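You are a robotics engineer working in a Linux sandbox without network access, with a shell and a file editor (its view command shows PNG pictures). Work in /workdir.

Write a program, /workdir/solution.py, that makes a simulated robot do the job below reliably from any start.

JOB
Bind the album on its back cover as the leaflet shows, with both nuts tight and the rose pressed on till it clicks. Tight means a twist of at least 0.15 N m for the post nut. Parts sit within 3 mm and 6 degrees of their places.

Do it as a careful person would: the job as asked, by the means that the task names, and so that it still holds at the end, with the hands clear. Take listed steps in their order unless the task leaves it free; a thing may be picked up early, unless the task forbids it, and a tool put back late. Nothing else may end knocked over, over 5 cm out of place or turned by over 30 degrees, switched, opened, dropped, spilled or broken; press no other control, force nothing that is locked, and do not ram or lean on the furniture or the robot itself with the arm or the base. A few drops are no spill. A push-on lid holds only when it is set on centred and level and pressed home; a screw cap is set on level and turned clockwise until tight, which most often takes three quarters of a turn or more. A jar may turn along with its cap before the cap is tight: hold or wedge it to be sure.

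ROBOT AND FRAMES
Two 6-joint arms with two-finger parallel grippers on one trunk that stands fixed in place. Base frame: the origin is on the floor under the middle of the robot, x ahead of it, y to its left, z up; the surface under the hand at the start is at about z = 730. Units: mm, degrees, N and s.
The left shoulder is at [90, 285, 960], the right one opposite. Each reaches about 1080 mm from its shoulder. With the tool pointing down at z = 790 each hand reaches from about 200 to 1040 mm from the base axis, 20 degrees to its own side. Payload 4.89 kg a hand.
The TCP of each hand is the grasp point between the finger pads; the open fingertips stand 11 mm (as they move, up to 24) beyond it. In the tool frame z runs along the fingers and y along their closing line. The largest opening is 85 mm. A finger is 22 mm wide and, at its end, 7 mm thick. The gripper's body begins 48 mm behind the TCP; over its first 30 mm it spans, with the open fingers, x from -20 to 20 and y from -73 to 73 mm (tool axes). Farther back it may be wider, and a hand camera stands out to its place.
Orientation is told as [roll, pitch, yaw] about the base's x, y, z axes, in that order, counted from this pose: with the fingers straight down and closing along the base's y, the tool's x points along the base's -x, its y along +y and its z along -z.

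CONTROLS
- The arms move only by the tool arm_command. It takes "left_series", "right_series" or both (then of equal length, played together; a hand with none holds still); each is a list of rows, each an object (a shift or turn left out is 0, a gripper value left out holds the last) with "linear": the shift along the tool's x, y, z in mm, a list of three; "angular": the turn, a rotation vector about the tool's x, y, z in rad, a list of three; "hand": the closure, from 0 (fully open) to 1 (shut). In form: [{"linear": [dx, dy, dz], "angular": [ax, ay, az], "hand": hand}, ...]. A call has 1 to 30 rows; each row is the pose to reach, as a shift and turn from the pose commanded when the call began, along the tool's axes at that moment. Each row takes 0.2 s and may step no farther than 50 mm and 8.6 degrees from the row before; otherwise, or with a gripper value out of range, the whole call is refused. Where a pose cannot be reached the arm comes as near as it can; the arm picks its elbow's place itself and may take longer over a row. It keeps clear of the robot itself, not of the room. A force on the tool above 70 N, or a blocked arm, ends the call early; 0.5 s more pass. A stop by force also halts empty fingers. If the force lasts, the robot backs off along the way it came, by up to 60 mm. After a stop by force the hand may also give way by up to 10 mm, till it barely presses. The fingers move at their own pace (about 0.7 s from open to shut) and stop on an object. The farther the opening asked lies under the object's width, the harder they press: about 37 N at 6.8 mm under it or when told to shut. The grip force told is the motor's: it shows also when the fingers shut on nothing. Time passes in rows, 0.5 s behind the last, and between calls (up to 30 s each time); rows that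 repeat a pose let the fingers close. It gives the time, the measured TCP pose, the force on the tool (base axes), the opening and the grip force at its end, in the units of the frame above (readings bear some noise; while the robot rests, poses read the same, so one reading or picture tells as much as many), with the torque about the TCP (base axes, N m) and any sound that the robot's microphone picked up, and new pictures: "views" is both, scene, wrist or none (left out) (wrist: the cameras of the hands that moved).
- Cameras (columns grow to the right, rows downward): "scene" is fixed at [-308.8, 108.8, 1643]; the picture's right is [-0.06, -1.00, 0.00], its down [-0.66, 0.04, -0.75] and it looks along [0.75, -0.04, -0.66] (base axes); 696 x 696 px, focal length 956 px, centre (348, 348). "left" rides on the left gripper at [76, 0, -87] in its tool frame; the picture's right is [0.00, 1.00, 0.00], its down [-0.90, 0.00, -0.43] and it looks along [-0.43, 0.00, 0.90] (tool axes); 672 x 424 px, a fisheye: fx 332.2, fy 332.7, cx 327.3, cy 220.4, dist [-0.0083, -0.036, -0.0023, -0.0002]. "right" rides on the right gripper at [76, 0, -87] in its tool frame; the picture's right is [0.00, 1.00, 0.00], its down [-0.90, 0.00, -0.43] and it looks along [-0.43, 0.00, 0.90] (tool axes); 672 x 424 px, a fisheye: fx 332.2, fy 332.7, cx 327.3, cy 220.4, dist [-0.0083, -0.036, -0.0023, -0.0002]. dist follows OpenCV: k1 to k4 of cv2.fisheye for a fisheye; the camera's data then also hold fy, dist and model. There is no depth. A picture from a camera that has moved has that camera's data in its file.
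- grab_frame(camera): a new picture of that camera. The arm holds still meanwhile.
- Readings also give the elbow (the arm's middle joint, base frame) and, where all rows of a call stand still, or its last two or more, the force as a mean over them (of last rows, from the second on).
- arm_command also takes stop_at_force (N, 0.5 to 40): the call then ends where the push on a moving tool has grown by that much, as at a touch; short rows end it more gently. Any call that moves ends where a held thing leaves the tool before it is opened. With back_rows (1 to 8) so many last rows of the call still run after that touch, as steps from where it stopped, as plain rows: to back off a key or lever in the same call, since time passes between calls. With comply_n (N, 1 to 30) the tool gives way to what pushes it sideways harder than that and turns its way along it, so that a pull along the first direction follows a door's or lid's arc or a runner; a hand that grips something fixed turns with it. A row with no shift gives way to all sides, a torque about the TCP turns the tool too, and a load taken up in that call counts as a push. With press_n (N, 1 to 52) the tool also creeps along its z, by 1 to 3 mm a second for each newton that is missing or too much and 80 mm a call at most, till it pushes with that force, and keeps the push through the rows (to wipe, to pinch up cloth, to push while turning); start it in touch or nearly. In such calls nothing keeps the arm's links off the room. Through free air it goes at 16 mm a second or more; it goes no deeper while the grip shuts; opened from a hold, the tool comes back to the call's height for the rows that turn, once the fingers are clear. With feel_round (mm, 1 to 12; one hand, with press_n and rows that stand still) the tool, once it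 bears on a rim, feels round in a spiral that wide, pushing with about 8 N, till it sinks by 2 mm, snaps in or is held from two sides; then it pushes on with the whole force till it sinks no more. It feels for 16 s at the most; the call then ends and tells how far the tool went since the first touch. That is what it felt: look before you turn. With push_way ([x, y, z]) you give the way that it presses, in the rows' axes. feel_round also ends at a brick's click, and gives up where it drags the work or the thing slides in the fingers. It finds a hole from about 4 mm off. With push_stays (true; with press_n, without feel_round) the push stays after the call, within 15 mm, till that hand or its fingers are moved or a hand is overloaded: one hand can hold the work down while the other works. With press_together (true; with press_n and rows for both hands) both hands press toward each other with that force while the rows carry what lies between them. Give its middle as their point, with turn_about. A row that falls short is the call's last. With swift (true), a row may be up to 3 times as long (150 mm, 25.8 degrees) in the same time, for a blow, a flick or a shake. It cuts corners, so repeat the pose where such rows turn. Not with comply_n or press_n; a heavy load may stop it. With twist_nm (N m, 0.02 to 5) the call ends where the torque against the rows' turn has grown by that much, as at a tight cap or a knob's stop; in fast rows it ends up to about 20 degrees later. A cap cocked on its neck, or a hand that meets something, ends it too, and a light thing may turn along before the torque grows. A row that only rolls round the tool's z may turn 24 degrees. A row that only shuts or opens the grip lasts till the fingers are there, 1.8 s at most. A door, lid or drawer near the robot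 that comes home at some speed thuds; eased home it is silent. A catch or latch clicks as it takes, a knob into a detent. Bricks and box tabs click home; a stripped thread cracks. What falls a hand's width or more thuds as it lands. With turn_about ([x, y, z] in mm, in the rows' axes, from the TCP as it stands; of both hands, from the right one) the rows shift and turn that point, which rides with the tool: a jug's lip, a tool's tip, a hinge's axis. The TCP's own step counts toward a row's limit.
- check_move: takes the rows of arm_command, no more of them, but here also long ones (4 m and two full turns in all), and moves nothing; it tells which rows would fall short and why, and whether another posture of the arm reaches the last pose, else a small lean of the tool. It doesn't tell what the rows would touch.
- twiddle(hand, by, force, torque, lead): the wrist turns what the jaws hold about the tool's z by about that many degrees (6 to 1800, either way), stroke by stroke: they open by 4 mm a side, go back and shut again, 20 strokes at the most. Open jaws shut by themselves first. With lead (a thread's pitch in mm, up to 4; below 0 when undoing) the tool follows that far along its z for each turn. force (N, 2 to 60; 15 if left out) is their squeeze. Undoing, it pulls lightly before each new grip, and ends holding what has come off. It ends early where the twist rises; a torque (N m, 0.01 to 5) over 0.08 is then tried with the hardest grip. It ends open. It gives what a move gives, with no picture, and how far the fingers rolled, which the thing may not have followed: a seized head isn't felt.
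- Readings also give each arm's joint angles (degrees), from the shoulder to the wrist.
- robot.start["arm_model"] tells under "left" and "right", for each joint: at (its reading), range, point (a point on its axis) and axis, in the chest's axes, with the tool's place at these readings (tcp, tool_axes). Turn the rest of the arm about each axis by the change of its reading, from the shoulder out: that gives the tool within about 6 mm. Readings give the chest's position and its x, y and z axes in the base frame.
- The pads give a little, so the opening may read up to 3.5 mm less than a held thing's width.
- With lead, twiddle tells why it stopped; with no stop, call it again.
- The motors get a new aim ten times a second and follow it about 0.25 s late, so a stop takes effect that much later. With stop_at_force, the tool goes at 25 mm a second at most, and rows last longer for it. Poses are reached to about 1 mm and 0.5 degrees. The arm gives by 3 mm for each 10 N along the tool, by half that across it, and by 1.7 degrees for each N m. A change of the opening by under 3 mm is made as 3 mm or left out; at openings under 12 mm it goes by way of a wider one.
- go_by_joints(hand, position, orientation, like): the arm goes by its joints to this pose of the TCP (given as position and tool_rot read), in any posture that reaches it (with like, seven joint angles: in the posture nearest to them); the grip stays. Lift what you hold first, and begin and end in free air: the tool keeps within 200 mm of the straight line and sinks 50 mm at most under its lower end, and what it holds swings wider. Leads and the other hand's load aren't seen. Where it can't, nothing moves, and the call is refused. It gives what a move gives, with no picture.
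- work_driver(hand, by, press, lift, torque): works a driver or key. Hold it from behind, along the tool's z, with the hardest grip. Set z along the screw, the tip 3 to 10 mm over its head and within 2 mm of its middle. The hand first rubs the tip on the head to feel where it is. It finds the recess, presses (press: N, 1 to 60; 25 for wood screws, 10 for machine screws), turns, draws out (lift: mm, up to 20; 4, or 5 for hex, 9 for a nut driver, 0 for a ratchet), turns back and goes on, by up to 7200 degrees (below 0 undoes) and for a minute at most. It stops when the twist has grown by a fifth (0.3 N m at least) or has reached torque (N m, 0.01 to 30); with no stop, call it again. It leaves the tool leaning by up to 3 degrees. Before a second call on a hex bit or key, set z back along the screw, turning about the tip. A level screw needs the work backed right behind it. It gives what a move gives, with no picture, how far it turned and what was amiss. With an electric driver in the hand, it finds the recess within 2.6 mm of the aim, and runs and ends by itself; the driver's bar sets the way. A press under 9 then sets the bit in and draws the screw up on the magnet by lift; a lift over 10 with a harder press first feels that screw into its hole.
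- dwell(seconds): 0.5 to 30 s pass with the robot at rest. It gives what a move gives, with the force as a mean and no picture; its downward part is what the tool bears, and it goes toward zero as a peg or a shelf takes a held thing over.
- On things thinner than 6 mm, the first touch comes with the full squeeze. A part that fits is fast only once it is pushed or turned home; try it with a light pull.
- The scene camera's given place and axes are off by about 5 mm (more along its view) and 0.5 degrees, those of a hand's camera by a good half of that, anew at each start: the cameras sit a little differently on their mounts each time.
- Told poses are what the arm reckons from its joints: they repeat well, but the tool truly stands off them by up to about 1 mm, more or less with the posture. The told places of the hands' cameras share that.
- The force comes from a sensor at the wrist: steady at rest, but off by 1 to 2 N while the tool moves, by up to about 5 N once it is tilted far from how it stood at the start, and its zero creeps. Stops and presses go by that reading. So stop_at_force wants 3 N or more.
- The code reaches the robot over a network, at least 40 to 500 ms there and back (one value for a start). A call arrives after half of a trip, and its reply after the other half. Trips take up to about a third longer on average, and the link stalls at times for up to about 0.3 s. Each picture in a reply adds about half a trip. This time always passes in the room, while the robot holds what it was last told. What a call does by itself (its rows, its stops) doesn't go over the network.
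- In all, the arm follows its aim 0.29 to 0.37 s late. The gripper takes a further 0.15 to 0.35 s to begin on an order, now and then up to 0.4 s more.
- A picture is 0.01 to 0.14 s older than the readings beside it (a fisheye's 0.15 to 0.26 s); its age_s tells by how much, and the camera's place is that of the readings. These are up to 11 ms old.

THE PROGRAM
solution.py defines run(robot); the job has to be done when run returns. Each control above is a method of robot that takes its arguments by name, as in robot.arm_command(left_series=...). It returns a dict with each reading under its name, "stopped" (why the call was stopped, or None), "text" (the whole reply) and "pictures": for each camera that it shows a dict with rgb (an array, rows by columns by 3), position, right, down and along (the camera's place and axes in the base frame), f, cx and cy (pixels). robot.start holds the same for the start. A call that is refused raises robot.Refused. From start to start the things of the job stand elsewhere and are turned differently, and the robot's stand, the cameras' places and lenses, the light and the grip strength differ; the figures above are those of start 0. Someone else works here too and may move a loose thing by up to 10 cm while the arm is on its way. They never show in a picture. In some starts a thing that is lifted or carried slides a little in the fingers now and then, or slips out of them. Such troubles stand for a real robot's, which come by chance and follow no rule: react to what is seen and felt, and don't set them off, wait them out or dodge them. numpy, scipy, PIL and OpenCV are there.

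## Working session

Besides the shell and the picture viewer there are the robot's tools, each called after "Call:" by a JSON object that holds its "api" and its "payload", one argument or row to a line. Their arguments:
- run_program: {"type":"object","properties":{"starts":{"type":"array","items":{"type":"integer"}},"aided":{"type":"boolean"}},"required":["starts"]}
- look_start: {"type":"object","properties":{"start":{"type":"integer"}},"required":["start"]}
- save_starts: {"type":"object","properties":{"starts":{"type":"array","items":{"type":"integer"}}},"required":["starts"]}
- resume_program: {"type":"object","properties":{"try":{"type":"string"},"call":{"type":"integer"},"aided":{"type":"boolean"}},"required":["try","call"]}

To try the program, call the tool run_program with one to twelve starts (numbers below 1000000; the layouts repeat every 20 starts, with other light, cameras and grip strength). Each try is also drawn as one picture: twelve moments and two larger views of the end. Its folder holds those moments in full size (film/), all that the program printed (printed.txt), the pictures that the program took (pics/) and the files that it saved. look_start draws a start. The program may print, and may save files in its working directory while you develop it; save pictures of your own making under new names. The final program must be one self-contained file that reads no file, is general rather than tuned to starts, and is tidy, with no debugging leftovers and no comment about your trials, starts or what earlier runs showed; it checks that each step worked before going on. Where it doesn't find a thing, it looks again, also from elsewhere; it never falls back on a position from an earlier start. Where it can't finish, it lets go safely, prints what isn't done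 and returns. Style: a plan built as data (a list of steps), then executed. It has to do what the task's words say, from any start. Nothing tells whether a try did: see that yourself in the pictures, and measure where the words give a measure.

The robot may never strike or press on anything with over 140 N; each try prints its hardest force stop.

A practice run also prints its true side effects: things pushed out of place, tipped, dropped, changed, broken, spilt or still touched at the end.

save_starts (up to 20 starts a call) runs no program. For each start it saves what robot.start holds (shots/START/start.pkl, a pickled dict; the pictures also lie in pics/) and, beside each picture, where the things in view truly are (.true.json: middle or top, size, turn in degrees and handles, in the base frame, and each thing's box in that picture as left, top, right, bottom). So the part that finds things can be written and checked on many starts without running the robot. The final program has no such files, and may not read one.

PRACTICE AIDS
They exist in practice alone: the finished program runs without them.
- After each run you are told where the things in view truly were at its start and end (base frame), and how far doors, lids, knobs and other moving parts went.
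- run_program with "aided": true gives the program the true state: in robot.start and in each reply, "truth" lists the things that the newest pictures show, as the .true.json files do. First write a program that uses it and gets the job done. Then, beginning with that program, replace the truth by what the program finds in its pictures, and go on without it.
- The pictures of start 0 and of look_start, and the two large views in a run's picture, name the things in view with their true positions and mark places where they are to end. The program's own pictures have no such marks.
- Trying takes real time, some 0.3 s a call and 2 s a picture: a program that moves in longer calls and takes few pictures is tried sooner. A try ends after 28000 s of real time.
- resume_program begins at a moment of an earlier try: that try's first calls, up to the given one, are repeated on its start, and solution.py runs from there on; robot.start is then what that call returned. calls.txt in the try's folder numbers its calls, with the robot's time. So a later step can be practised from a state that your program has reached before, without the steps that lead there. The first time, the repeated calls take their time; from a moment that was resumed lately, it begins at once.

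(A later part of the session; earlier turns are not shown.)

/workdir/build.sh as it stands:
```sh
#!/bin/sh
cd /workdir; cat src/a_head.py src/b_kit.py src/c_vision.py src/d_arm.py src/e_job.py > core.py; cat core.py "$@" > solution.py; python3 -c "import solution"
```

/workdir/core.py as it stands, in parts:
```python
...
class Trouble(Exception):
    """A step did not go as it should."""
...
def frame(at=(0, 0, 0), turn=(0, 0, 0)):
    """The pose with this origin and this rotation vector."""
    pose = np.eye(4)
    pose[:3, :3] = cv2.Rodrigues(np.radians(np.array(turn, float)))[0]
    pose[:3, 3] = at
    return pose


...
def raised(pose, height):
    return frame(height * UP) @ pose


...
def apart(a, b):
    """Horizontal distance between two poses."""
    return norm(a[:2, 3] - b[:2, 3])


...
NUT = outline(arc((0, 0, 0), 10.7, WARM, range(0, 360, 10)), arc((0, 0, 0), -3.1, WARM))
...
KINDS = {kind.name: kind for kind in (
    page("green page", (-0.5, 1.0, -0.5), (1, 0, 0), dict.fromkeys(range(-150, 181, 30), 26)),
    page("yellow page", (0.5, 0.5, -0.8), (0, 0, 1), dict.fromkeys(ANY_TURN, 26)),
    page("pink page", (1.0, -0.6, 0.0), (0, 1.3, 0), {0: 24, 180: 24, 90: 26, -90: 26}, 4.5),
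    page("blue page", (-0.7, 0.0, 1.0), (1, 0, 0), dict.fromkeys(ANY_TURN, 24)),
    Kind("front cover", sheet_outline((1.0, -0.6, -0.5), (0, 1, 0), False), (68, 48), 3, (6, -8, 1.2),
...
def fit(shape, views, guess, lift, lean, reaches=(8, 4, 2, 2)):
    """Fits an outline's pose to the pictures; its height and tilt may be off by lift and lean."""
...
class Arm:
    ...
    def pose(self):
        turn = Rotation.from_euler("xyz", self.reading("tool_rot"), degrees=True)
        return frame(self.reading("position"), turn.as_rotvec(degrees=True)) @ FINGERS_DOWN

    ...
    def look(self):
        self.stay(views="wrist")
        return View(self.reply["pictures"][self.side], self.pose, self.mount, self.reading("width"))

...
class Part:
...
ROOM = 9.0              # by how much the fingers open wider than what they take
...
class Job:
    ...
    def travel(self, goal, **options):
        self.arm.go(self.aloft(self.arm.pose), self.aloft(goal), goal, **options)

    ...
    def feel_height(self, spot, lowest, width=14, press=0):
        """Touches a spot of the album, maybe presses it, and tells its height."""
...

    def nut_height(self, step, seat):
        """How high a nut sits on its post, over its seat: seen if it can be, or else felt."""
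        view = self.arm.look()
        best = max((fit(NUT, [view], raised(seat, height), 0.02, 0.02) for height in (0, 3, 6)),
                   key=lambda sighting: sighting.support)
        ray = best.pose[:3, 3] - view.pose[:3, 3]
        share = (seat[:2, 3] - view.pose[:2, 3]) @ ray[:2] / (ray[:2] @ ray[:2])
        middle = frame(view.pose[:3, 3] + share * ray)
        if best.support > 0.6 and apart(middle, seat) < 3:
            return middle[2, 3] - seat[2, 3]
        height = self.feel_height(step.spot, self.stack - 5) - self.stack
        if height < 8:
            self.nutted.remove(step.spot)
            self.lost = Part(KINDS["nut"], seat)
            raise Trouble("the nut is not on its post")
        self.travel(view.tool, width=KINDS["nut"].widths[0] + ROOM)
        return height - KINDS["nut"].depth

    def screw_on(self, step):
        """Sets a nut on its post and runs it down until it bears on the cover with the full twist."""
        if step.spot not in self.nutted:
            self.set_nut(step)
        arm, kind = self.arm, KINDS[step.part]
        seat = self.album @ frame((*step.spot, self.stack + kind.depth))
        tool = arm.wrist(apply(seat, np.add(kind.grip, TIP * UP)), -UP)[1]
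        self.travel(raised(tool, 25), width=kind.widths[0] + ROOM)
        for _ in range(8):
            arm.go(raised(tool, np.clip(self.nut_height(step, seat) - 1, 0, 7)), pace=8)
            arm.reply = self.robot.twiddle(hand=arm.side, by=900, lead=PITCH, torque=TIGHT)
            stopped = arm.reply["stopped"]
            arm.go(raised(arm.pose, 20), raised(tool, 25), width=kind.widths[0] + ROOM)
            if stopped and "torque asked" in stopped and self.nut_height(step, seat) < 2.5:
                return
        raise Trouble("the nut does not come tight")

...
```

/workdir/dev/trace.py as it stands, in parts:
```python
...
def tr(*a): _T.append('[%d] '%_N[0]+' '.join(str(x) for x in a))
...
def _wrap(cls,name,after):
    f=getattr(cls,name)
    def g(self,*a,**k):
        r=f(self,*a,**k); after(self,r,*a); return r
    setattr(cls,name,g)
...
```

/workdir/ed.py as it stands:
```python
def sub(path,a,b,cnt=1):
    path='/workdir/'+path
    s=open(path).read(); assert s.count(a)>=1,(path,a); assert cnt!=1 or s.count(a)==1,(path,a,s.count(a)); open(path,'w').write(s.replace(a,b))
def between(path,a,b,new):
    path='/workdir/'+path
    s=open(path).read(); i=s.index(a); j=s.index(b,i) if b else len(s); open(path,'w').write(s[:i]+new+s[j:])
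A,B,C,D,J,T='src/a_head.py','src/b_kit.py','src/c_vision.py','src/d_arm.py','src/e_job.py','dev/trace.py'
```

Call:
{"api": "run_program", "payload": {
  "starts": [167,162],
  "aided": true
}}

```text
start 167: the program ran to its end; ended at 1133 s after 424 calls; force stops 0; side effects: none; picture: runs/054_start167/film.png
truly, at the start (base frame, mm): green album page middle [596.0, -217.0, 742.0], turned -174.0 degrees; spine spacer middle [550.0, -330.0, 740.0], turned -86.0 degrees; yellow album page middle [435.0, -755.0, 742.0], turned -94.0 degrees; spine spacer middle [610.0, -482.0, 740.0], turned 75.0 degrees; pink album page middle [605.0, -798.0, 742.0], turned -177.0 degrees; spine spacer middle [410.0, -330.0, 740.0], turned -93.0 degrees; blue album page middle [437.0, -175.0, 742.0], turned -96.0 degrees; spine spacer middle [410.0, -630.0, 740.0], turned -84.0 degrees; front cover middle [371.0, -518.0, 742.0], turned -76.0 degrees; post nut middle [332.0, -206.0, 742.0], turned -163.0 degrees; post nut middle [332.0, -261.0, 742.0], turned -126.0 degrees; cover rose middle [313.0, -664.0, 745.0], turned -71.0 degrees; album project board middle [470.0, -480.0, 735.0], turned -90.0 degrees; back cover middle [500.0, -480.0, 767.0], turned -90.0 degrees
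truly, at the end (base frame, mm): green album page middle [501.0, -480.0, 746.0], turned -90.0 degrees; spine spacer middle [501.0, -423.0, 770.0], turned -90.0 degrees; yellow album page middle [501.0, -480.0, 757.0], turned -91.0 degrees; spine spacer middle [501.0, -422.0, 758.0], turned 90.0 degrees; pink album page middle [502.0, -481.0, 768.0], turned -90.0 degrees; spine spacer middle [502.0, -423.0, 747.0], turned -90.0 degrees; blue album page middle [501.0, -480.0, 780.0], turned -90.0 degrees; spine spacer middle [502.0, -423.0, 781.0], turned -91.0 degrees; front cover middle [501.0, -480.0, 792.0], turned -90.0 degrees; post nut middle [532.0, -423.0, 795.0], turned 164.0 degrees; post nut middle [470.0, -423.0, 795.0], turned -149.0 degrees; cover rose middle [527.0, -526.0, 798.0], turned -90.0 degrees; back cover middle [501.0, -480.0, 767.0], turned -90.0 degrees; album project board middle [471.0, -480.0, 735.0], turned -90.0 degrees; album leaflet middle [820.0, -485.0, 863.0], turned -97.0 degrees
[312] screw on the first nut: stopped in row 5 (right hand): the held thing left the tool; the commanded pose is now the measured one
[422] The album is bound.

start 162: the program ran to its end; ended at 1407 s after 556 calls; force stops 0; side effects: none; picture: runs/054_start162/film.png
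truly, at the start (base frame, mm): green album page middle [587.0, 174.0, 742.0], turned 165.0 degrees; spine spacer middle [707.0, 117.0, 740.0], turned 141.0 degrees; yellow album page middle [877.0, -332.0, 742.0], turned -49.0 degrees; spine spacer middle [891.0, -134.0, 740.0], turned 174.0 degrees; pink album page middle [969.0, -240.0, 742.0], turned -43.0 degrees; spine spacer middle [425.0, -60.0, 740.0], turned -142.0 degrees; blue album page middle [447.0, 81.0, 742.0], turned -43.0 degrees; spine spacer middle [739.0, -268.0, 740.0], turned -164.0 degrees; front cover middle [636.0, -184.0, 742.0], turned -44.0 degrees; post nut middle [382.0, 18.0, 742.0], turned -63.0 degrees; post nut middle [496.0, -48.0, 742.0], turned -152.0 degrees; cover rose middle [771.0, -360.0, 745.0], turned 128.0 degrees; album project board middle [707.0, -113.0, 735.0], turned -45.0 degrees; back cover middle [728.0, -92.0, 767.0], turned -45.0 degrees; album leaflet middle [991.0, 108.0, 863.0], turned -43.0 degrees
truly, at the end (base frame, mm): green album page middle [729.0, -92.0, 746.0], turned -44.0 degrees; spine spacer middle [688.0, -51.0, 747.0], turned 135.0 degrees; yellow album page middle [728.0, -92.0, 757.0], turned -45.0 degrees; spine spacer middle [688.0, -52.0, 758.0], turned 135.0 degrees; pink album page middle [729.0, -92.0, 768.0], turned -45.0 degrees; spine spacer middle [688.0, -51.0, 781.0], turned -45.0 degrees; blue album page middle [729.0, -92.0, 780.0], turned -45.0 degrees; spine spacer middle [687.0, -52.0, 770.0], turned -45.0 degrees; front cover middle [729.0, -91.0, 792.0], turned -45.0 degrees; post nut middle [666.0, -74.0, 795.0], turned -110.0 degrees; post nut middle [710.0, -29.0, 795.0], turned -54.0 degrees; cover rose middle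 [779.0, -105.0, 798.0], turned -45.0 degrees
[337] screw on the first nut: stopped in row 5 (right hand): the held thing left the tool; the commanded pose is now the measured one
[366] screw on the first nut: stopped in row 10 (right hand): the held thing left the tool; the commanded pose is now the measured one
solution.py:1607: UserWarning: Gimbal lock detected. Setting third angle to zero since it is not possible to uniquely determine all angles.
  r=f(self,*a,**k); after(self,r,*a); return r
[553] The album is bound.
```

```bash
cd /workdir && cp runs/052_start160/solution.py /tmp/s052.py && for r in 054_start167 054_start162; do echo == $r; ./tr $r 130 | grep -E "MOVED|DONE|nut height|circled False|cal |cover \(" ; done
```

```text
== 054_start167
[1] MOVED album project board ((470.0, -480.0), -90.0)
[1] MOVED back cover ((500.0, -480.0), -90.0)
[18] cal right (500.18 -479.48 740.10|0.0 0.0 -90.1) (75.90 1.11 -88.64|-25.6 0.0 89.8)
[29] DONE find the kit t 69.0
[61] MOVED back cover ((500.0, -479.0), -90.0)
[71] MOVED back cover ((500.0, -480.0), -90.0)
[72] DONE put on the green page t 163.4
[93] MOVED back cover ((501.0, -480.0), -90.0)
[102] DONE put on the first spacer t 220.3
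[121] MOVED back cover ((500.0, -480.0), -90.0)
[129] MOVED back cover ((501.0, -480.0), -90.0)
[132] DONE put on the yellow page t 279.9
[150] MOVED back cover ((501.0, -479.0), -90.0)
[161] DONE put on the second spacer t 333.8
[178] MOVED back cover ((500.0, -479.0), -90.0)
[186] MOVED back cover ((500.0, -480.0), -90.0)
[189] DONE put on the pink page t 391.4
[205] MOVED back cover ((501.0, -480.0), -90.0)
[215] DONE put on the third spacer t 437.4
[232] MOVED back cover ((500.0, -479.0), -90.0)
[243] DONE put on the blue page t 490.9
[270] MOVED back cover ((500.0, -480.0), -90.0)
[273] DONE put on the fourth spacer t 543.9
[292] MOVED back cover ((500.0, -479.0), -90.0)
[301] MOVED back cover ((500.0, -480.0), -90.0)
[302] MOVED back cover ((500.0, -479.0), -90.0)
[303] MOVED back cover ((500.0, -480.0), -90.0)
[303] DONE put on the front cover t 598.5
[347] MOVED back cover ((501.0, -480.0), -90.0)
[347] MOVED album project board ((471.0, -480.0), -90.0)
[351]   nut height 6.79 s0.95
[355]   nut height 4.54 s0.95
[357] MOVED back cover ((500.0, -479.0), -90.0)
[359]   nut height -0.39 s0.91
[361] MOVED back cover ((500.0, -480.0), -90.0)
[363]   nut height -0.99 s0.96
[363] DONE screw on the first nut t 867.5
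[384]   nut height 6.07 s0.95
[388]   nut height 2.73 s0.88
[392]   nut height 0.71 s0.93
[394] MOVED back cover ((501.0, -480.0), -91.0)
[396]   nut height 0.23 s0.95
[396] DONE screw on the second nut t 1081.7
[400]   cover (-0.23 1.11 49.05|-0.2 0.3 -0.5) s0.60 49.349999999999994
[416] MOVED back cover ((501.0, -480.0), -90.0)
[422] DONE press on the rose t 1128.0
[424] DONE take the hands away t 1132.7
== 054_start162
[2] MOVED back cover ((728.0, -92.0), -45.0)
[2] MOVED album project board ((707.0, -113.0), -45.0)
[18] cal left (728.94 -91.55 739.20|0.0 0.0 -44.9) (71.38 -1.88 -85.18|-25.5 0.3 90.1)
[37] cal right (728.41 -93.21 739.50|0.0 0.0 -45.2) (78.20 -0.68 -86.27|-25.7 0.1 90.0)
[48] DONE find the kit t 116.1
[77] MOVED back cover ((729.0, -91.0), -45.0)
[80] DONE put on the green page t 189.1
[109] DONE put on the first spacer t 243.0
[128] MOVED back cover ((728.0, -92.0), -45.0)
[140] DONE put on the yellow page t 302.2
[165] MOVED back cover ((729.0, -92.0), -45.0)
[167] DONE put on the second spacer t 352.8
[201] MOVED back cover ((728.0, -92.0), -45.0)
[213] DONE put on the pink page t 433.6
[229] MOVED back cover ((728.0, -91.0), -45.0)
[231] MOVED back cover ((728.0, -92.0), -45.0)
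[237] MOVED back cover ((729.0, -91.0), -45.0)
[241] DONE put on the third spacer t 486.9
[259] MOVED back cover ((728.0, -92.0), -45.0)
[271] DONE put on the blue page t 541.8
[287] MOVED back cover ((729.0, -91.0), -45.0)
[298] DONE put on the fourth spacer t 592.0
[317] MOVED back cover ((728.0, -92.0), -45.0)
[328] DONE put on the front cover t 644.3
[446] MOVED back cover ((729.0, -92.0), -45.0)
[447] MOVED back cover ((728.0, -92.0), -45.0)
[451]   nut height 5.78 s0.98
[455]   nut height 3.37 s0.84
[457] MOVED back cover ((728.0, -91.0), -45.0)
[459]   nut height 0.88 s0.82
[461] MOVED back cover ((729.0, -92.0), -45.0)
[463]   nut height 0.23 s0.84
[463] DONE screw on the first nut t 1090.2
[480] MOVED back cover ((730.0, -92.0), -45.0)
[489]   nut height 5.55 s0.59
[491] MOVED back cover ((728.0, -92.0), -45.0)
[498]   nut height 2.75 s0.52
[507]   nut height 0.35 s0.50
[509] MOVED back cover ((729.0, -92.0), -45.0)
[516]   nut height -0.65 s0.52
[516] DONE screw on the second nut t 1333.0
[520]   cover (-0.02 1.38 48.97|-0.1 0.2 0.4) s0.65 49.349999999999994
[553] MOVED back cover ((728.0, -92.0), -45.0)
[553] DONE press on the rose t 1397.9
[556] DONE take the hands away t 1406.5
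```

```bash
cd /workdir && cat > /tmp/e.py <<'EOF'
from ed import *
between(J,'    def nut_height(self, step, seat):','    def screw_on(self, step):','''    def feel_nut(self, step, seat):
        """How high a nut sits on its post, over its seat, as the fingertips feel it."""
        kind, start = KINDS[step.part], self.arm.pose
        height = self.feel_height(step.spot, self.stack - 5) - self.stack
        if height < 8:
            self.nutted.remove(step.spot)
            self.lost = Part(kind, seat)
            raise Trouble("the nut is not on its post")
        self.travel(start, width=kind.widths[0] + ROOM)
        return height - kind.depth

    def nut_height(self, step, seat):
        """How high a nut sits on its post, over its seat: seen if it can be, or else felt."""
        view = self.arm.look()
        best = max((fit(NUT, [view], raised(seat, height), 0.02, 0.02) for height in (0, 3, 6)),
                   key=lambda sighting: sighting.support)
        ray = best.pose[:3, 3] - view.pose[:3, 3]
        share = (seat[:2, 3] - view.pose[:2, 3]) @ ray[:2] / (ray[:2] @ ray[:2])
        middle = frame(view.pose[:3, 3] + share * ray)
        if best.support > 0.6 and apart(middle, seat) < 3:
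            return middle[2, 3] - seat[2, 3]
        return self.feel_nut(step, seat)

''')
sub(J,'''            if stopped and "torque asked" in stopped and self.nut_height(step, seat) < 2.5:
                return
''','''            if (stopped and "torque asked" in stopped
                    and (self.nut_height(step, seat) < 2.5 or self.feel_nut(step, seat) < 2.5)):
                return
''')
EOF
PYTHONPATH=/workdir python3 /tmp/e.py && cat > dev/bias.py <<'EOF'
_nh=Job.nut_height
Job.nut_height=lambda s,a,b:_nh(s,a,b)+3.0
_wrap(Job,'feel_nut',lambda s,r,*a:tr('  FELT NUT %.2f'%r))
EOF
cat dev/go_on.py; cat mkstate.py; cat dev/state.py | cut -c1-200
```

```text
def experiment(robot):
    job=resumed(robot)
    for step in PLAN[STATE.get('next',10):STATE['next']+1]:
        if not job.carry_out(step): break
    job.carry_out(LEAVE)
    print([(t['name'][:6],t['centre'][2],t.get('tilt')) for t in robot.grab_frame(camera='scene').get('truth',[]) if 'spacer' in t['name']])
# usage: mkstate.py RUNDIR CALL LAYOUT -> dev/state.py
import pickle,sys,numpy as np
d=pickle.load(open(sys.argv[1]+'/log.pkl','rb')); n=int(sys.argv[2])
def L(x):
    if isinstance(x,np.ndarray): return x.tolist()
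    if isinstance(x,np.generic): return x.item()
    if isinstance(x,dict): return {k:L(v) for k,v in x.items()}
    if isinstance(x,(list,tuple)): return [L(v) for v in x]
    return x
s=pickle.load(open(f'shots/{sys.argv[3]}/start.pkl','rb'))
pics={c:{k:L(v) for k,v in p.items() if k!='rgb'} for c,p in s['pictures'].items()}
open('dev/state.py','w').write(f'''
STATE={L(d['state'][n])!r}
def resumed(robot):
    st=dict(robot.start); st.setdefault('arm_model',{L(s['arm_model'])!r}); st['pictures']={pics!r}
    st.setdefault('chest position',{L(s['chest position'])!r})
    robot.start=st; _N[0]={n}
    job=Job(robot); restore(job,STATE); return job
''')

STATE={'arm': 'left', 'arms': {'right': [[[-0.013315902673495982, -0.9044692578251396, -0.4263309141796211, 73.56925855444287], [0.999910959591363, -0.011673247056838606, -0.006465925473587394, -1.981
def resumed(robot):
    st=dict(robot.start); st.setdefault('arm_model',{'left': {'at': [-20.02, -14.72, 0.0, 122.56, 107.84, 89.97, -19.99], 'range': [[-170.0, 170.0], [-95.0, 112.0], [0.0, 0.0], [2.0, 164.0], [-66.0, 2
    st.setdefault('chest position',[0.1, 0.1, 960.0])
    robot.start=st; _N[0]=404
    job=Job(robot); restore(job,STATE); return job
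```

```bash
cd /workdir && ./py mkstate.py runs/054_start162 463 2 && ./build.sh dev/trace.py dev/state.py dev/bias.py dev/go_on.py && echo ok
```

```text
ok
```

Call:
{"api": "resume_program", "payload": {
  "try": "054_start162",
  "call": 463
}}

```text
start 162: the program ran to its end; ended at 1330 s after 51 calls; force stops 0; side effects: none; picture: runs/055_start162/film.png
truly, at the start (base frame, mm): green album page middle [587.0, 174.0, 742.0], turned 165.0 degrees; spine spacer middle [707.0, 117.0, 740.0], turned 141.0 degrees; yellow album page middle [877.0, -332.0, 742.0], turned -49.0 degrees; spine spacer middle [891.0, -134.0, 740.0], turned 174.0 degrees; pink album page middle [969.0, -240.0, 742.0], turned -43.0 degrees; spine spacer middle [425.0, -60.0, 740.0], turned -142.0 degrees; blue album page middle [447.0, 81.0, 742.0], turned -43.0 degrees; spine spacer middle [739.0, -268.0, 740.0], turned -164.0 degrees; front cover middle [636.0, -184.0, 742.0], turned -44.0 degrees; post nut middle [382.0, 18.0, 742.0], turned -63.0 degrees; post nut middle [496.0, -48.0, 742.0], turned -152.0 degrees; cover rose middle [771.0, -360.0, 745.0], turned 128.0 degrees; album project board middle [707.0, -113.0, 735.0], turned -45.0 degrees; back cover middle [728.0, -92.0, 767.0], turned -45.0 degrees; album leaflet middle [991.0, 108.0, 863.0], turned -43.0 degrees
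truly, at the end (base frame, mm): green album page middle [729.0, -92.0, 746.0], turned -44.0 degrees; spine spacer middle [689.0, -51.0, 747.0], turned 135.0 degrees; yellow album page middle [728.0, -93.0, 757.0], turned -45.0 degrees; spine spacer middle [689.0, -52.0, 758.0], turned 136.0 degrees; pink album page middle [729.0, -92.0, 768.0], turned -44.0 degrees; spine spacer middle [688.0, -51.0, 781.0], turned -45.0 degrees; blue album page middle [729.0, -92.0, 780.0], turned -45.0 degrees; spine spacer middle [688.0, -52.0, 770.0], turned -45.0 degrees; front cover middle [729.0, -91.0, 792.0], turned -45.0 degrees; post nut middle [667.0, -74.0, 795.0], turned -110.0 degrees; post nut middle [710.0, -30.0, 795.0], turned -54.0 degrees; cover rose middle [772.0, -360.0, 745.0], turned 128.0 degrees
[514] []
```

```bash
cd /workdir && ./tr 055_start162 210 | grep -E "twiddle|FELT|DONE|FAILED|nut height" | cut -c1-230; ./build.sh && awk 'length>110' solution.py; md5sum solution.py; mkdir -p src_056 && cp src/*.py src_056/ && cp solution.py src_056/solution_clean.py; diff solution.py src_052/solution_clean.py
```

```text
[485]   nut height 6.02 s0.61
[487]   > twiddle  [667.2, -75.1, 820.8] [-0.8, -0.7, 0.1] [0.09, -0.1, 0.0] 32.4 ['fingers rolled: 900.0', 'strokes: 7']
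[494]   FELT NUT 2.95
[494]   nut height 2.95 s0.45
[496]   > twiddle  [666.7, -74.3, 819.8] [-1.5, -0.5, -0.6] [0.05, -0.19, 0.01] 32.4 ['fingers rolled: 900.0', 'strokes: 7']
[503]   FELT NUT 0.35
[503]   nut height 0.35 s0.48
[505]   > twiddle  [666.8, -75.5, 817.9] [-1.3, -0.7, -0.4] [0.08, -0.16, 0.0] 32.4 ['fingers rolled: 377.0', 'strokes: 5', 'stopped: the twist at the wrist rose to the torque asked for']
[512]   FELT NUT -0.65
[512]   nut height -0.65 s0.52
[512] DONE screw on the second nut t 1326.7
[513] DONE take the hands away t 1330.1
063282aa39cbd261fd0bedcdbf8e5c68  solution.py
1469,1479d1468
<     def feel_nut(self, step, seat):
<         """How high a nut sits on its post, over its seat, as the fingertips feel it."""
<         kind, start = KINDS[step.part], self.arm.pose
<         height = self.feel_height(step.spot, self.stack - 5) - self.stack
<         if height < 8:
<             self.nutted.remove(step.spot)
<             self.lost = Part(kind, seat)
<             raise Trouble("the nut is not on its post")
<         self.travel(start, width=kind.widths[0] + ROOM)
<         return height - kind.depth
< 
1490c1479,1485
<         return self.feel_nut(step, seat)
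---
>         height = self.feel_height(step.spot, self.stack - 5) - self.stack
>         if height < 8:
>             self.nutted.remove(step.spot)
>             self.lost = Part(KINDS["nut"], seat)
>             raise Trouble("the nut is not on its post")
>         self.travel(view.tool, width=KINDS["nut"].widths[0] + ROOM)
>         return height - KINDS["nut"].depth
1505,1506c1500
<             if (stopped and "torque asked" in stopped
<                     and (self.nut_height(step, seat) < 2.5 or self.feel_nut(step, seat) < 2.5)):
---
>             if stopped and "torque asked" in stopped and self.nut_height(step, seat) < 2.5:
```

```bash
cd /workdir && sed -i 's/+3.0/+3.8/' dev/bias.py && ./py mkstate.py runs/054_start167 363 7 && ./build.sh dev/trace.py dev/state.py dev/bias.py dev/go_on.py && echo ok
```

```text
ok
```

Call:
{"api": "resume_program", "payload": {
  "try": "054_start167",
  "call": 363
}}

```text
start 167: the program ran to its end; ended at 1093 s after 42 calls; force stops 0; side effects: none; picture: runs/056_start167/film.png
truly, at the start (base frame, mm): green album page middle [596.0, -217.0, 742.0], turned -174.0 degrees; spine spacer middle [550.0, -330.0, 740.0], turned -86.0 degrees; yellow album page middle [435.0, -755.0, 742.0], turned -94.0 degrees; spine spacer middle [610.0, -482.0, 740.0], turned 75.0 degrees; pink album page middle [605.0, -798.0, 742.0], turned -177.0 degrees; spine spacer middle [410.0, -330.0, 740.0], turned -93.0 degrees; blue album page middle [437.0, -175.0, 742.0], turned -96.0 degrees; spine spacer middle [410.0, -630.0, 740.0], turned -84.0 degrees; front cover middle [371.0, -518.0, 742.0], turned -76.0 degrees; post nut middle [332.0, -206.0, 742.0], turned -163.0 degrees; post nut middle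 [332.0, -261.0, 742.0], turned -126.0 degrees; cover rose middle [313.0, -664.0, 745.0], turned -71.0 degrees; album project board middle [470.0, -480.0, 735.0], turned -90.0 degrees; back cover middle [500.0, -480.0, 767.0], turned -90.0 degrees
truly, at the end (base frame, mm): green album page middle [501.0, -480.0, 746.0], turned -90.0 degrees; spine spacer middle [501.0, -422.0, 770.0], turned -90.0 degrees; yellow album page middle [501.0, -480.0, 757.0], turned -91.0 degrees; spine spacer middle [501.0, -422.0, 758.0], turned 89.0 degrees; pink album page middle [501.0, -480.0, 768.0], turned -90.0 degrees; spine spacer middle [502.0, -422.0, 747.0], turned -90.0 degrees; blue album page middle [501.0, -480.0, 780.0], turned -90.0 degrees; spine spacer middle [502.0, -423.0, 781.0], turned -91.0 degrees; front cover middle [501.0, -479.0, 792.0], turned -90.0 degrees; post nut middle [532.0, -423.0, 795.0], turned 164.0 degrees; post nut middle [470.0, -423.0, 795.0], turned -149.0 degrees; cover rose middle [314.0, -664.0, 745.0], turned -71.0 degrees; back cover middle [501.0, -480.0, 767.0], turned -90.0 degrees; album project board middle [471.0, -480.0, 735.0], turned -90.0 degrees; album leaflet middle [820.0, -485.0, 863.0], turned -97.0 degrees
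[405] []
```

```bash
cd /workdir && ./tr 056_start167 210 | grep -E "twiddle|FELT|DONE|FAILED|nut height" | cut -c1-230; ./build.sh; md5sum solution.py
```

```text
[386]   nut height 5.37 s0.96
[388]   > twiddle  [469.2, -422.9, 820.7] [0.2, 0.8, -0.1] [-0.12, 0.04, 0.0] 32.4 ['fingers rolled: 900.0', 'strokes: 7']
[390]   nut height 3.29 s0.80
[392]   > twiddle  [469.2, -422.5, 821.2] [0.8, 0.7, -1.0] [-0.1, 0.12, -0.01] 32.4 ['fingers rolled: 900.0', 'strokes: 7']
[394]   nut height -0.33 s0.80
[396]   > twiddle  [469.4, -422.8, 818.3] [1.1, 0.4, -1.0] [-0.07, 0.14, 0.01] 32.8 ['fingers rolled: 376.0', 'strokes: 5', 'stopped: the twist at the wrist rose to the torque asked for']
[398]   nut height -0.45 s0.79
[403]   FELT NUT -0.85
[403] DONE screw on the second nut t 1091.2
[404] DONE take the hands away t 1093.1
063282aa39cbd261fd0bedcdbf8e5c68  solution.py
```

Call:
{"api": "run_program", "payload": {
  "starts": [170,171,172,173,174,175,176,177,178,179],
  "aided": false
}}

```text
start 170: the program ran to its end; ended at 1132 s after 421 calls; force stops 0; side effects: none; picture: runs/057_start170/film.png
truly, at the start (base frame, mm): green album page middle [540.0, 172.0, 742.0], turned 136.0 degrees; spine spacer middle [661.0, 153.0, 740.0], turned 46.0 degrees; yellow album page middle [877.0, -332.0, 742.0], turned -49.0 degrees; spine spacer middle [897.0, -91.0, 740.0], turned -25.0 degrees; pink album page middle [970.0, -201.0, 742.0], turned -118.0 degrees; spine spacer middle [559.0, -50.0, 740.0], turned -48.0 degrees; blue album page middle [488.0, 57.0, 742.0], turned -48.0 degrees; spine spacer middle [770.0, -223.0, 740.0], turned 143.0 degrees; front cover middle [636.0, -184.0, 742.0], turned -44.0 degrees; post nut middle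 [425.0, -15.0, 742.0], turned -61.0 degrees; post nut middle [456.0, -39.0, 742.0], turned -45.0 degrees; cover rose middle [825.0, -152.0, 745.0], turned 43.0 degrees; album project board middle [707.0, -113.0, 735.0], turned -45.0 degrees; back cover middle [728.0, -92.0, 767.0], turned -45.0 degrees
truly, at the end (base frame, mm): green album page middle [729.0, -92.0, 746.0], turned -45.0 degrees; spine spacer middle [688.0, -52.0, 770.0], turned 135.0 degrees; yellow album page middle [729.0, -91.0, 757.0], turned -44.0 degrees; spine spacer middle [689.0, -52.0, 781.0], turned -45.0 degrees; pink album page middle [729.0, -92.0, 768.0], turned -45.0 degrees; spine spacer middle [689.0, -52.0, 747.0], turned -44.0 degrees; blue album page middle [729.0, -92.0, 780.0], turned -45.0 degrees; spine spacer middle [688.0, -52.0, 758.0], turned 136.0 degrees; front cover middle [728.0, -92.0, 792.0], turned -45.0 degrees; post nut middle [710.0, -30.0, 795.0], turned -109.0 degrees; post nut middle [666.0, -74.0, 795.0], turned -85.0 degrees; cover rose middle [779.0, -106.0, 798.0], turned -45.0 degrees; door lever middle [573.0, 801.0, 1021.0], turned to -0.0 degrees (shut 0.0, open 40.0)
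truly, parts that move: door lever turns from 0 (shut) to 40 (open) degrees: -0 at the start, -0 to -0 on the way, -0 at the end
The album is bound.

start 171: the program ran to its end; ended at 1359 s after 542 calls; force stops 0; side effects: none; picture: runs/057_start171/film.png
truly, at the start (base frame, mm): green album page middle [580.0, -207.0, 742.0], turned -81.0 degrees; spine spacer middle [550.0, -330.0, 740.0], turned -86.0 degrees; yellow album page middle [389.0, -816.0, 742.0], turned 9.0 degrees; spine spacer middle [624.0, -560.0, 740.0], turned 174.0 degrees; pink album page middle [575.0, -700.0, 742.0], turned 94.0 degrees; spine spacer middle [340.0, -324.0, 740.0], turned 107.0 degrees; blue album page middle [435.0, -205.0, 742.0], turned -93.0 degrees; spine spacer middle [431.0, -596.0, 740.0], turned 71.0 degrees; front cover middle [370.0, -480.0, 742.0], turned -89.0 degrees; post nut middle [322.0, -174.0, 742.0], turned -124.0 degrees; post nut middle [338.0, -235.0, 742.0], turned -156.0 degrees; cover rose middle [524.0, -595.0, 745.0], turned 141.0 degrees; back cover middle [500.0, -480.0, 767.0], turned -90.0 degrees; album project board middle [470.0, -480.0, 735.0], turned -90.0 degrees; album leaflet middle [806.0, -502.0, 863.0], turned -80.0 degrees
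truly, at the end (base frame, mm): green album page middle [501.0, -480.0, 746.0], turned -89.0 degrees; spine spacer middle [501.0, -423.0, 770.0], turned -90.0 degrees; yellow album page middle [502.0, -480.0, 757.0], turned -90.0 degrees; spine spacer middle [502.0, -422.0, 747.0], turned -90.0 degrees; pink album page middle [502.0, -479.0, 768.0], turned -90.0 degrees; spine spacer middle [501.0, -423.0, 781.0], turned 90.0 degrees; blue album page middle [501.0, -480.0, 780.0], turned -90.0 degrees; spine spacer middle [501.0, -423.0, 758.0], turned 90.0 degrees; front cover middle [501.0, -479.0, 792.0], turned -90.0 degrees; post nut middle [532.0, -423.0, 795.0], turned 123.0 degrees; post nut middle [470.0, -423.0, 795.0], turned 87.0 degrees; cover rose middle [527.0, -525.0, 798.0], turned -90.0 degrees; back cover middle [501.0, -480.0, 767.0], turned -90.0 degrees; album project board middle [471.0, -480.0, 735.0], turned -90.0 degrees; album leaflet middle [806.0, -502.0, 863.0], turned -80.0 degrees
screw on the first nut: stopped in row 5 (right hand): the held thing left the tool; the commanded pose is now the measured one
screw on the second nut: stopped in row 5 (right hand): the held thing left the tool; the commanded pose is now the measured one
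screw on the second nut: stopped in row 17 (right hand): the held thing left the tool; the commanded pose is now the measured one
The album is bound.

start 172: the program ran to its end; ended at 1348 s after 490 calls; force stops 0; side effects: none; picture: runs/057_start172/film.png
truly, at the start (base frame, mm): green album page middle [577.0, 378.0, 742.0], turned 125.0 degrees; spine spacer middle [693.0, 226.0, 740.0], turned -41.0 degrees; yellow album page middle [904.0, -185.0, 742.0], turned 27.0 degrees; spine spacer middle [702.0, 173.0, 740.0], turned -36.0 degrees; pink album page middle [1026.0, -86.0, 742.0], turned -44.0 degrees; spine spacer middle [594.0, 127.0, 740.0], turned -48.0 degrees; blue album page middle [523.0, 233.0, 742.0], turned -48.0 degrees; spine spacer middle [771.0, -122.0, 740.0], turned 140.0 degrees; front cover middle [672.0, -7.0, 742.0], turned -44.0 degrees; post nut middle [396.0, 216.0, 742.0], turned -15.0 degrees; post nut middle [447.0, 160.0, 742.0], turned 21.0 degrees; cover rose middle [924.0, -37.0, 745.0], turned -139.0 degrees; album project board middle [742.0, 64.0, 735.0], turned -45.0 degrees; back cover middle [764.0, 85.0, 767.0], turned -45.0 degrees; door lever middle [609.0, 978.0, 1021.0], turned to -0.0 degrees (shut 0.0, open 40.0)
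truly, at the end (base frame, mm): green album page middle [765.0, 85.0, 746.0], turned -45.0 degrees; spine spacer middle [724.0, 125.0, 747.0], turned -45.0 degrees; yellow album page middle [765.0, 85.0, 757.0], turned -45.0 degrees; spine spacer middle [724.0, 126.0, 781.0], turned -45.0 degrees; pink album page middle [764.0, 84.0, 768.0], turned -45.0 degrees; spine spacer middle [724.0, 125.0, 770.0], turned -45.0 degrees; blue album page middle [764.0, 84.0, 780.0], turned -45.0 degrees; spine spacer middle [724.0, 124.0, 758.0], turned 135.0 degrees; front cover middle [764.0, 85.0, 792.0], turned -45.0 degrees; post nut middle [702.0, 103.0, 795.0], turned -68.0 degrees; post nut middle [746.0, 147.0, 795.0], turned -33.0 degrees; cover rose middle [814.0, 71.0, 798.0], turned -45.0 degrees
truly, parts that move: door lever turns from 0 (shut) to 40 (open) degrees: -0 at the start, -0 to -0 on the way, -0 at the end
put on the pink page: stopped in row 5 (right hand): the held thing left the tool; the commanded pose is now the measured one
The album is bound.

start 173: the program ran to its end; ended at 1133 s after 459 calls; force stops 0; side effects: none; picture: runs/057_start173/film.png
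truly, at the start (base frame, mm): green album page middle [574.0, 314.0, 742.0], turned -33.0 degrees; spine spacer middle [658.0, 191.0, 740.0], turned -41.0 degrees; yellow album page middle [877.0, -191.0, 742.0], turned -49.0 degrees; spine spacer middle [887.0, -12.0, 740.0], turned 126.0 degrees; pink album page middle [992.0, -101.0, 742.0], turned 117.0 degrees; spine spacer middle [519.0, 85.0, 740.0], turned -48.0 degrees; blue album page middle [488.0, 198.0, 742.0], turned -48.0 degrees; spine spacer middle [771.0, -120.0, 740.0], turned -39.0 degrees; front cover middle [623.0, -39.0, 742.0], turned 45.0 degrees; post nut middle [414.0, 145.0, 742.0], turned -45.0 degrees; post nut middle [366.0, 154.0, 742.0], turned -6.0 degrees; cover rose middle [822.0, -292.0, 745.0], turned -40.0 degrees; album project board middle [707.0, 28.0, 735.0], turned -45.0 degrees; back cover middle [728.0, 49.0, 767.0], turned -45.0 degrees
truly, at the end (base frame, mm): green album page middle [729.0, 50.0, 746.0], turned -44.0 degrees; spine spacer middle [688.0, 91.0, 770.0], turned -45.0 degrees; yellow album page middle [729.0, 51.0, 757.0], turned -44.0 degrees; spine spacer middle [688.0, 91.0, 781.0], turned 136.0 degrees; pink album page middle [728.0, 51.0, 768.0], turned -45.0 degrees; spine spacer middle [688.0, 90.0, 758.0], turned -44.0 degrees; blue album page middle [728.0, 51.0, 780.0], turned -45.0 degrees; spine spacer middle [688.0, 90.0, 747.0], turned -44.0 degrees; front cover middle [728.0, 51.0, 792.0], turned -45.0 degrees; post nut middle [710.0, 112.0, 795.0], turned -100.0 degrees; post nut middle [666.0, 69.0, 795.0], turned -63.0 degrees; cover rose middle [779.0, 37.0, 798.0], turned -44.0 degrees
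The album is bound.

start 174: the program ran to its end; ended at 1142 s after 425 calls; force stops 0; side effects: none; picture: runs/057_start174/film.png
truly, at the start (base frame, mm): green album page middle [556.0, -166.0, 742.0], turned -32.0 degrees; spine spacer middle [575.0, -279.0, 740.0], turned -91.0 degrees; yellow album page middle [385.0, -705.0, 742.0], turned -94.0 degrees; spine spacer middle [577.0, -484.0, 740.0], turned -30.0 degrees; pink album page middle [546.0, -701.0, 742.0], turned -3.0 degrees; spine spacer middle [360.0, -280.0, 740.0], turned -93.0 degrees; blue album page middle [385.0, -155.0, 742.0], turned -93.0 degrees; spine spacer middle [388.0, -574.0, 740.0], turned -110.0 degrees; front cover middle [320.0, -430.0, 742.0], turned -89.0 degrees; post nut middle [282.0, -218.0, 742.0], turned -17.0 degrees; post nut middle [277.0, -94.0, 742.0], turned 39.0 degrees; cover rose middle [281.0, -659.0, 745.0], turned 134.0 degrees; back cover middle [450.0, -430.0, 767.0], turned -90.0 degrees; album project board middle [420.0, -430.0, 735.0], turned -90.0 degrees; album leaflet middle [799.0, -433.0, 863.0], turned -95.0 degrees
truly, at the end (base frame, mm): green album page middle [451.0, -429.0, 746.0], turned -90.0 degrees; spine spacer middle [450.0, -372.0, 747.0], turned -90.0 degrees; yellow album page middle [450.0, -430.0, 757.0], turned -90.0 degrees; spine spacer middle [450.0, -372.0, 781.0], turned -90.0 degrees; pink album page middle [450.0, -429.0, 768.0], turned -90.0 degrees; spine spacer middle [451.0, -372.0, 770.0], turned -90.0 degrees; blue album page middle [451.0, -430.0, 780.0], turned -90.0 degrees; spine spacer middle [450.0, -373.0, 758.0], turned -90.0 degrees; front cover middle [450.0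, -429.0, 792.0], turned -90.0 degrees; post nut middle [419.0, -372.0, 795.0], turned -65.0 degrees; post nut middle [481.0, -372.0, 795.0], turned -31.0 degrees; cover rose middle [476.0, -476.0, 798.0], turned -91.0 degrees; back cover middle [450.0, -429.0, 767.0], turned -90.0 degrees; album project board middle [420.0, -430.0, 735.0], turned -90.0 degrees; album leaflet middle [799.0, -433.0, 863.0], turned -95.0 degrees
The album is bound.

start 175: the program ran to its end; ended at 1157 s after 495 calls; force stops 0; side effects: none; picture: runs/057_start175/film.png
truly, at the start (base frame, mm): green album page middle [571.0, 209.0, 742.0], turned -102.0 degrees; spine spacer middle [658.0, 49.0, 740.0], turned -41.0 degrees; yellow album page middle [877.0, -332.0, 742.0], turned -49.0 degrees; spine spacer middle [863.0, 43.0, 734.0], turned 12.0 degrees; pink album page middle [969.0, -240.0, 742.0], turned -43.0 degrees; spine spacer middle [559.0, -50.0, 740.0], turned -48.0 degrees; blue album page middle [488.0, 57.0, 742.0], turned -48.0 degrees; spine spacer middle [771.0, -262.0, 740.0], turned -39.0 degrees; front cover middle [665.0, -227.0, 742.0], turned 31.0 degrees; post nut middle [361.0, 16.0, 742.0], turned 10.0 degrees; post nut middle [474.0, -45.0, 742.0], turned -158.0 degrees; cover rose middle [772.0, -363.0, 745.0], turned -111.0 degrees; album project board middle [707.0, -113.0, 735.0], turned -45.0 degrees; back cover middle [728.0, -92.0, 767.0], turned -45.0 degrees; album leaflet middle [935.0, 182.0, 863.0], turned -44.0 degrees
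truly, at the end (base frame, mm): green album page middle [730.0, -91.0, 746.0], turned -45.0 degrees; spine spacer middle [689.0, -51.0, 758.0], turned -45.0 degrees; yellow album page middle [730.0, -91.0, 757.0], turned -45.0 degrees; spine spacer middle [689.0, -51.0, 781.0], turned -45.0 degrees; pink album page middle [729.0, -92.0, 768.0], turned -45.0 degrees; spine spacer middle [689.0, -50.0, 747.0], turned -45.0 degrees; blue album page middle [729.0, -92.0, 780.0], turned -45.0 degrees; spine spacer middle [689.0, -51.0, 770.0], turned -45.0 degrees; front cover middle [729.0, -92.0, 792.0], turned -46.0 degrees; post nut middle [667.0, -73.0, 795.0], turned -14.0 degrees; post nut middle [711.0, -29.0, 795.0], turned 175.0 degrees; cover rose middle [779.0, -106.0, 798.0], turned -45.0 degrees; door lever middle [573.0, 801.0, 1021.0], turned to -0.0 degrees (shut 0.0, open 40.0)
truly, parts that move: door lever turns from 0 (shut) to 40 (open) degrees: -0 at the start, -0 to -0 on the way, -0 at the end
The album is bound.

start 176: the program ran to its end; ended at 1094 s after 445 calls; force stops 0; side effects: none; picture: runs/057_start176/film.png
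truly, at the start (base frame, mm): green album page middle [606.0, 240.0, 742.0], turned 25.0 degrees; spine spacer middle [658.0, 120.0, 740.0], turned -41.0 degrees; yellow album page middle [877.0, -262.0, 742.0], turned -49.0 degrees; spine spacer middle [882.0, 4.0, 740.0], turned -10.0 degrees; pink album page middle [993.0, -163.0, 742.0], turned 98.0 degrees; spine spacer middle [559.0, 21.0, 740.0], turned -48.0 degrees; blue album page middle [457.0, 152.0, 742.0], turned 140.0 degrees; spine spacer middle [778.0, -161.0, 740.0], turned 58.0 degrees; front cover middle [636.0, -113.0, 742.0], turned -44.0 degrees; post nut middle [385.0, 101.0, 742.0], turned 1.0 degrees; post nut middle [456.0, 32.0, 742.0], turned -45.0 degrees; cover rose middle [803.0, -353.0, 745.0], turned -64.0 degrees; album project board middle [707.0, -42.0, 735.0], turned -45.0 degrees; back cover middle [728.0, -21.0, 767.0], turned -45.0 degrees
truly, at the end (base frame, mm): green album page middle [730.0, -21.0, 746.0], turned -45.0 degrees; spine spacer middle [689.0, 20.0, 770.0], turned -45.0 degrees; yellow album page middle [730.0, -21.0, 757.0], turned -45.0 degrees; spine spacer middle [689.0, 19.0, 781.0], turned -45.0 degrees; pink album page middle [729.0, -21.0, 768.0], turned -45.0 degrees; spine spacer middle [689.0, 19.0, 758.0], turned -45.0 degrees; blue album page middle [730.0, -21.0, 780.0], turned -46.0 degrees; spine spacer middle [689.0, 20.0, 747.0], turned 135.0 degrees; front cover middle [730.0, -21.0, 792.0], turned -45.0 degrees; post nut middle [711.0, 41.0, 795.0], turned -44.0 degrees; post nut middle [667.0, -3.0, 795.0], turned -65.0 degrees; cover rose middle [781.0, -35.0, 798.0], turned -45.0 degrees
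The album is bound.

start 177: the program ran to its end; ended at 1199 s after 469 calls; force stops 0; side effects: none; picture: runs/057_start177/film.png
truly, at the start (base frame, mm): green album page middle [619.0, 233.0, 742.0], turned 107.0 degrees; spine spacer middle [693.0, 85.0, 740.0], turned -41.0 degrees; yellow album page middle [912.0, -297.0, 742.0], turned -49.0 degrees; spine spacer middle [896.0, 3.0, 740.0], turned 71.0 degrees; pink album page middle [990.0, -144.0, 742.0], turned -18.0 degrees; spine spacer middle [594.0, -14.0, 740.0], turned -48.0 degrees; blue album page middle [523.0, 92.0, 742.0], turned -48.0 degrees; spine spacer middle [745.0, -230.0, 740.0], turned 151.0 degrees; front cover middle [672.0, -148.0, 742.0], turned -44.0 degrees; post nut middle [450.0, 2.0, 742.0], turned -180.0 degrees; post nut middle [518.0, -35.0, 742.0], turned 124.0 degrees; cover rose middle [798.0, -353.0, 745.0], turned 18.0 degrees; album project board middle [742.0, -78.0, 735.0], turned -45.0 degrees; back cover middle [764.0, -57.0, 767.0], turned -45.0 degrees; album leaflet middle [952.0, 232.0, 863.0], turned -49.0 degrees
truly, at the end (base frame, mm): green album page middle [765.0, -56.0, 746.0], turned -44.0 degrees; spine spacer middle [725.0, -16.0, 758.0], turned -44.0 degrees; yellow album page middle [765.0, -56.0, 757.0], turned -44.0 degrees; spine spacer middle [724.0, -16.0, 781.0], turned 136.0 degrees; pink album page middle [764.0, -56.0, 768.0], turned -44.0 degrees; spine spacer middle [724.0, -16.0, 747.0], turned -44.0 degrees; blue album page middle [765.0, -56.0, 780.0], turned -44.0 degrees; spine spacer middle [724.0, -16.0, 770.0], turned 136.0 degrees; front cover middle [764.0, -56.0, 792.0], turned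 -45.0 degrees; post nut middle [702.0, -38.0, 795.0], turned 140.0 degrees; post nut middle [746.0, 6.0, 795.0], turned 118.0 degrees; cover rose middle [815.0, -70.0, 798.0], turned -45.0 degrees; door lever middle [609.0, 837.0, 1021.0], turned to -0.0 degrees (shut 0.0, open 40.0)
truly, parts that move: door lever turns from 0 (shut) to 40 (open) degrees: -0 at the start, -0 to -0 on the way, -0 at the end
The album is bound.

start 178: the program ran to its end; ended at 1076 s after 422 calls; force stops 0; side effects: none; picture: runs/057_start178/film.png
truly, at the start (base frame, mm): green album page middle [585.0, -183.0, 742.0], turned -63.0 degrees; spine spacer middle [550.0, -330.0, 740.0], turned -86.0 degrees; yellow album page middle [435.0, -755.0, 742.0], turned -94.0 degrees; spine spacer middle [645.0, -580.0, 739.0], turned 113.0 degrees; pink album page middle [570.0, -785.0, 742.0], turned 84.0 degrees; spine spacer middle [410.0, -330.0, 740.0], turned -93.0 degrees; blue album page middle [435.0, -205.0, 742.0], turned -93.0 degrees; spine spacer middle [420.0, -609.0, 740.0], turned 156.0 degrees; front cover middle [370.0, -480.0, 742.0], turned -89.0 degrees; post nut middle [319.0, -202.0, 742.0], turned -63.0 degrees; post nut middle [325.0, -274.0, 742.0], turned -8.0 degrees; cover rose middle [311.0, -599.0, 745.0], turned -39.0 degrees; album project board middle [470.0, -480.0, 735.0], turned -90.0 degrees; back cover middle [500.0, -480.0, 767.0], turned -90.0 degrees
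truly, at the end (base frame, mm): green album page middle [501.0, -480.0, 746.0], turned -89.0 degrees; spine spacer middle [500.0, -423.0, 758.0], turned -90.0 degrees; yellow album page middle [501.0, -480.0, 757.0], turned -89.0 degrees; spine spacer middle [500.0, -423.0, 770.0], turned 90.0 degrees; pink album page middle [500.0, -480.0, 769.0], turned -90.0 degrees; spine spacer middle [501.0, -423.0, 747.0], turned -89.0 degrees; blue album page middle [501.0, -480.0, 780.0], turned -90.0 degrees; spine spacer middle [501.0, -423.0, 781.0], turned -90.0 degrees; front cover middle [501.0, -480.0, 792.0], turned -90.0 degrees; post nut middle [470.0, -423.0, 795.0], turned -51.0 degrees; post nut middle [532.0, -423.0, 795.0], turned -20.0 degrees; cover rose middle [527.0, -525.0, 798.0], turned -90.0 degrees; back cover middle [501.0, -480.0, 767.0], turned -90.0 degrees; album project board middle [470.0, -480.0, 735.0], turned -90.0 degrees; album leaflet middle [834.0, -429.0, 863.0], turned -97.0 degrees
screw on the first nut: stopped in row 12 (right hand): the held thing left the tool; the commanded pose is now the measured one
The album is bound.

start 179: the program ran to its end; ended at 1231 s after 491 calls; force stops 0; side effects: none; picture: runs/057_start179/film.png
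truly, at the start (base frame, mm): green album page middle [619.0, 284.0, 742.0], turned 107.0 degrees; spine spacer middle [667.0, 142.0, 740.0], turned 163.0 degrees; yellow album page middle [912.0, -226.0, 742.0], turned -49.0 degrees; spine spacer middle [857.0, 92.0, 740.0], turned -52.0 degrees; pink album page middle [1044.0, -107.0, 742.0], turned -41.0 degrees; spine spacer middle [594.0, 57.0, 740.0], turned -48.0 degrees; blue album page middle [523.0, 163.0, 742.0], turned -48.0 degrees; spine spacer middle [832.0, -148.0, 740.0], turned 156.0 degrees; front cover middle [683.0, -93.0, 742.0], turned -56.0 degrees; post nut middle [430.0, 141.0, 742.0], turned 58.0 degrees; post nut middle [477.0, 69.0, 742.0], turned -96.0 degrees; cover rose middle [926.0, -23.0, 745.0], turned -57.0 degrees; album project board middle [742.0, -7.0, 735.0], turned -45.0 degrees; back cover middle [764.0, 14.0, 767.0], turned -45.0 degrees
truly, at the end (base frame, mm): green album page middle [765.0, 14.0, 746.0], turned -46.0 degrees; spine spacer middle [725.0, 54.0, 758.0], turned 134.0 degrees; yellow album page middle [765.0, 14.0, 757.0], turned -46.0 degrees; spine spacer middle [724.0, 54.0, 781.0], turned -46.0 degrees; pink album page middle [764.0, 15.0, 768.0], turned -45.0 degrees; spine spacer middle [724.0, 54.0, 747.0], turned -46.0 degrees; blue album page middle [765.0, 14.0, 780.0], turned -46.0 degrees; spine spacer middle [725.0, 54.0, 770.0], turned 134.0 degrees; front cover middle [764.0, 14.0, 792.0], turned -46.0 degrees; post nut middle [702.0, 32.0, 795.0], turned 22.0 degrees; post nut middle [746.0, 76.0, 795.0], turned -116.0 degrees; cover rose middle [815.0, -1.0, 798.0], turned -44.0 degrees
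The album is bound.
```

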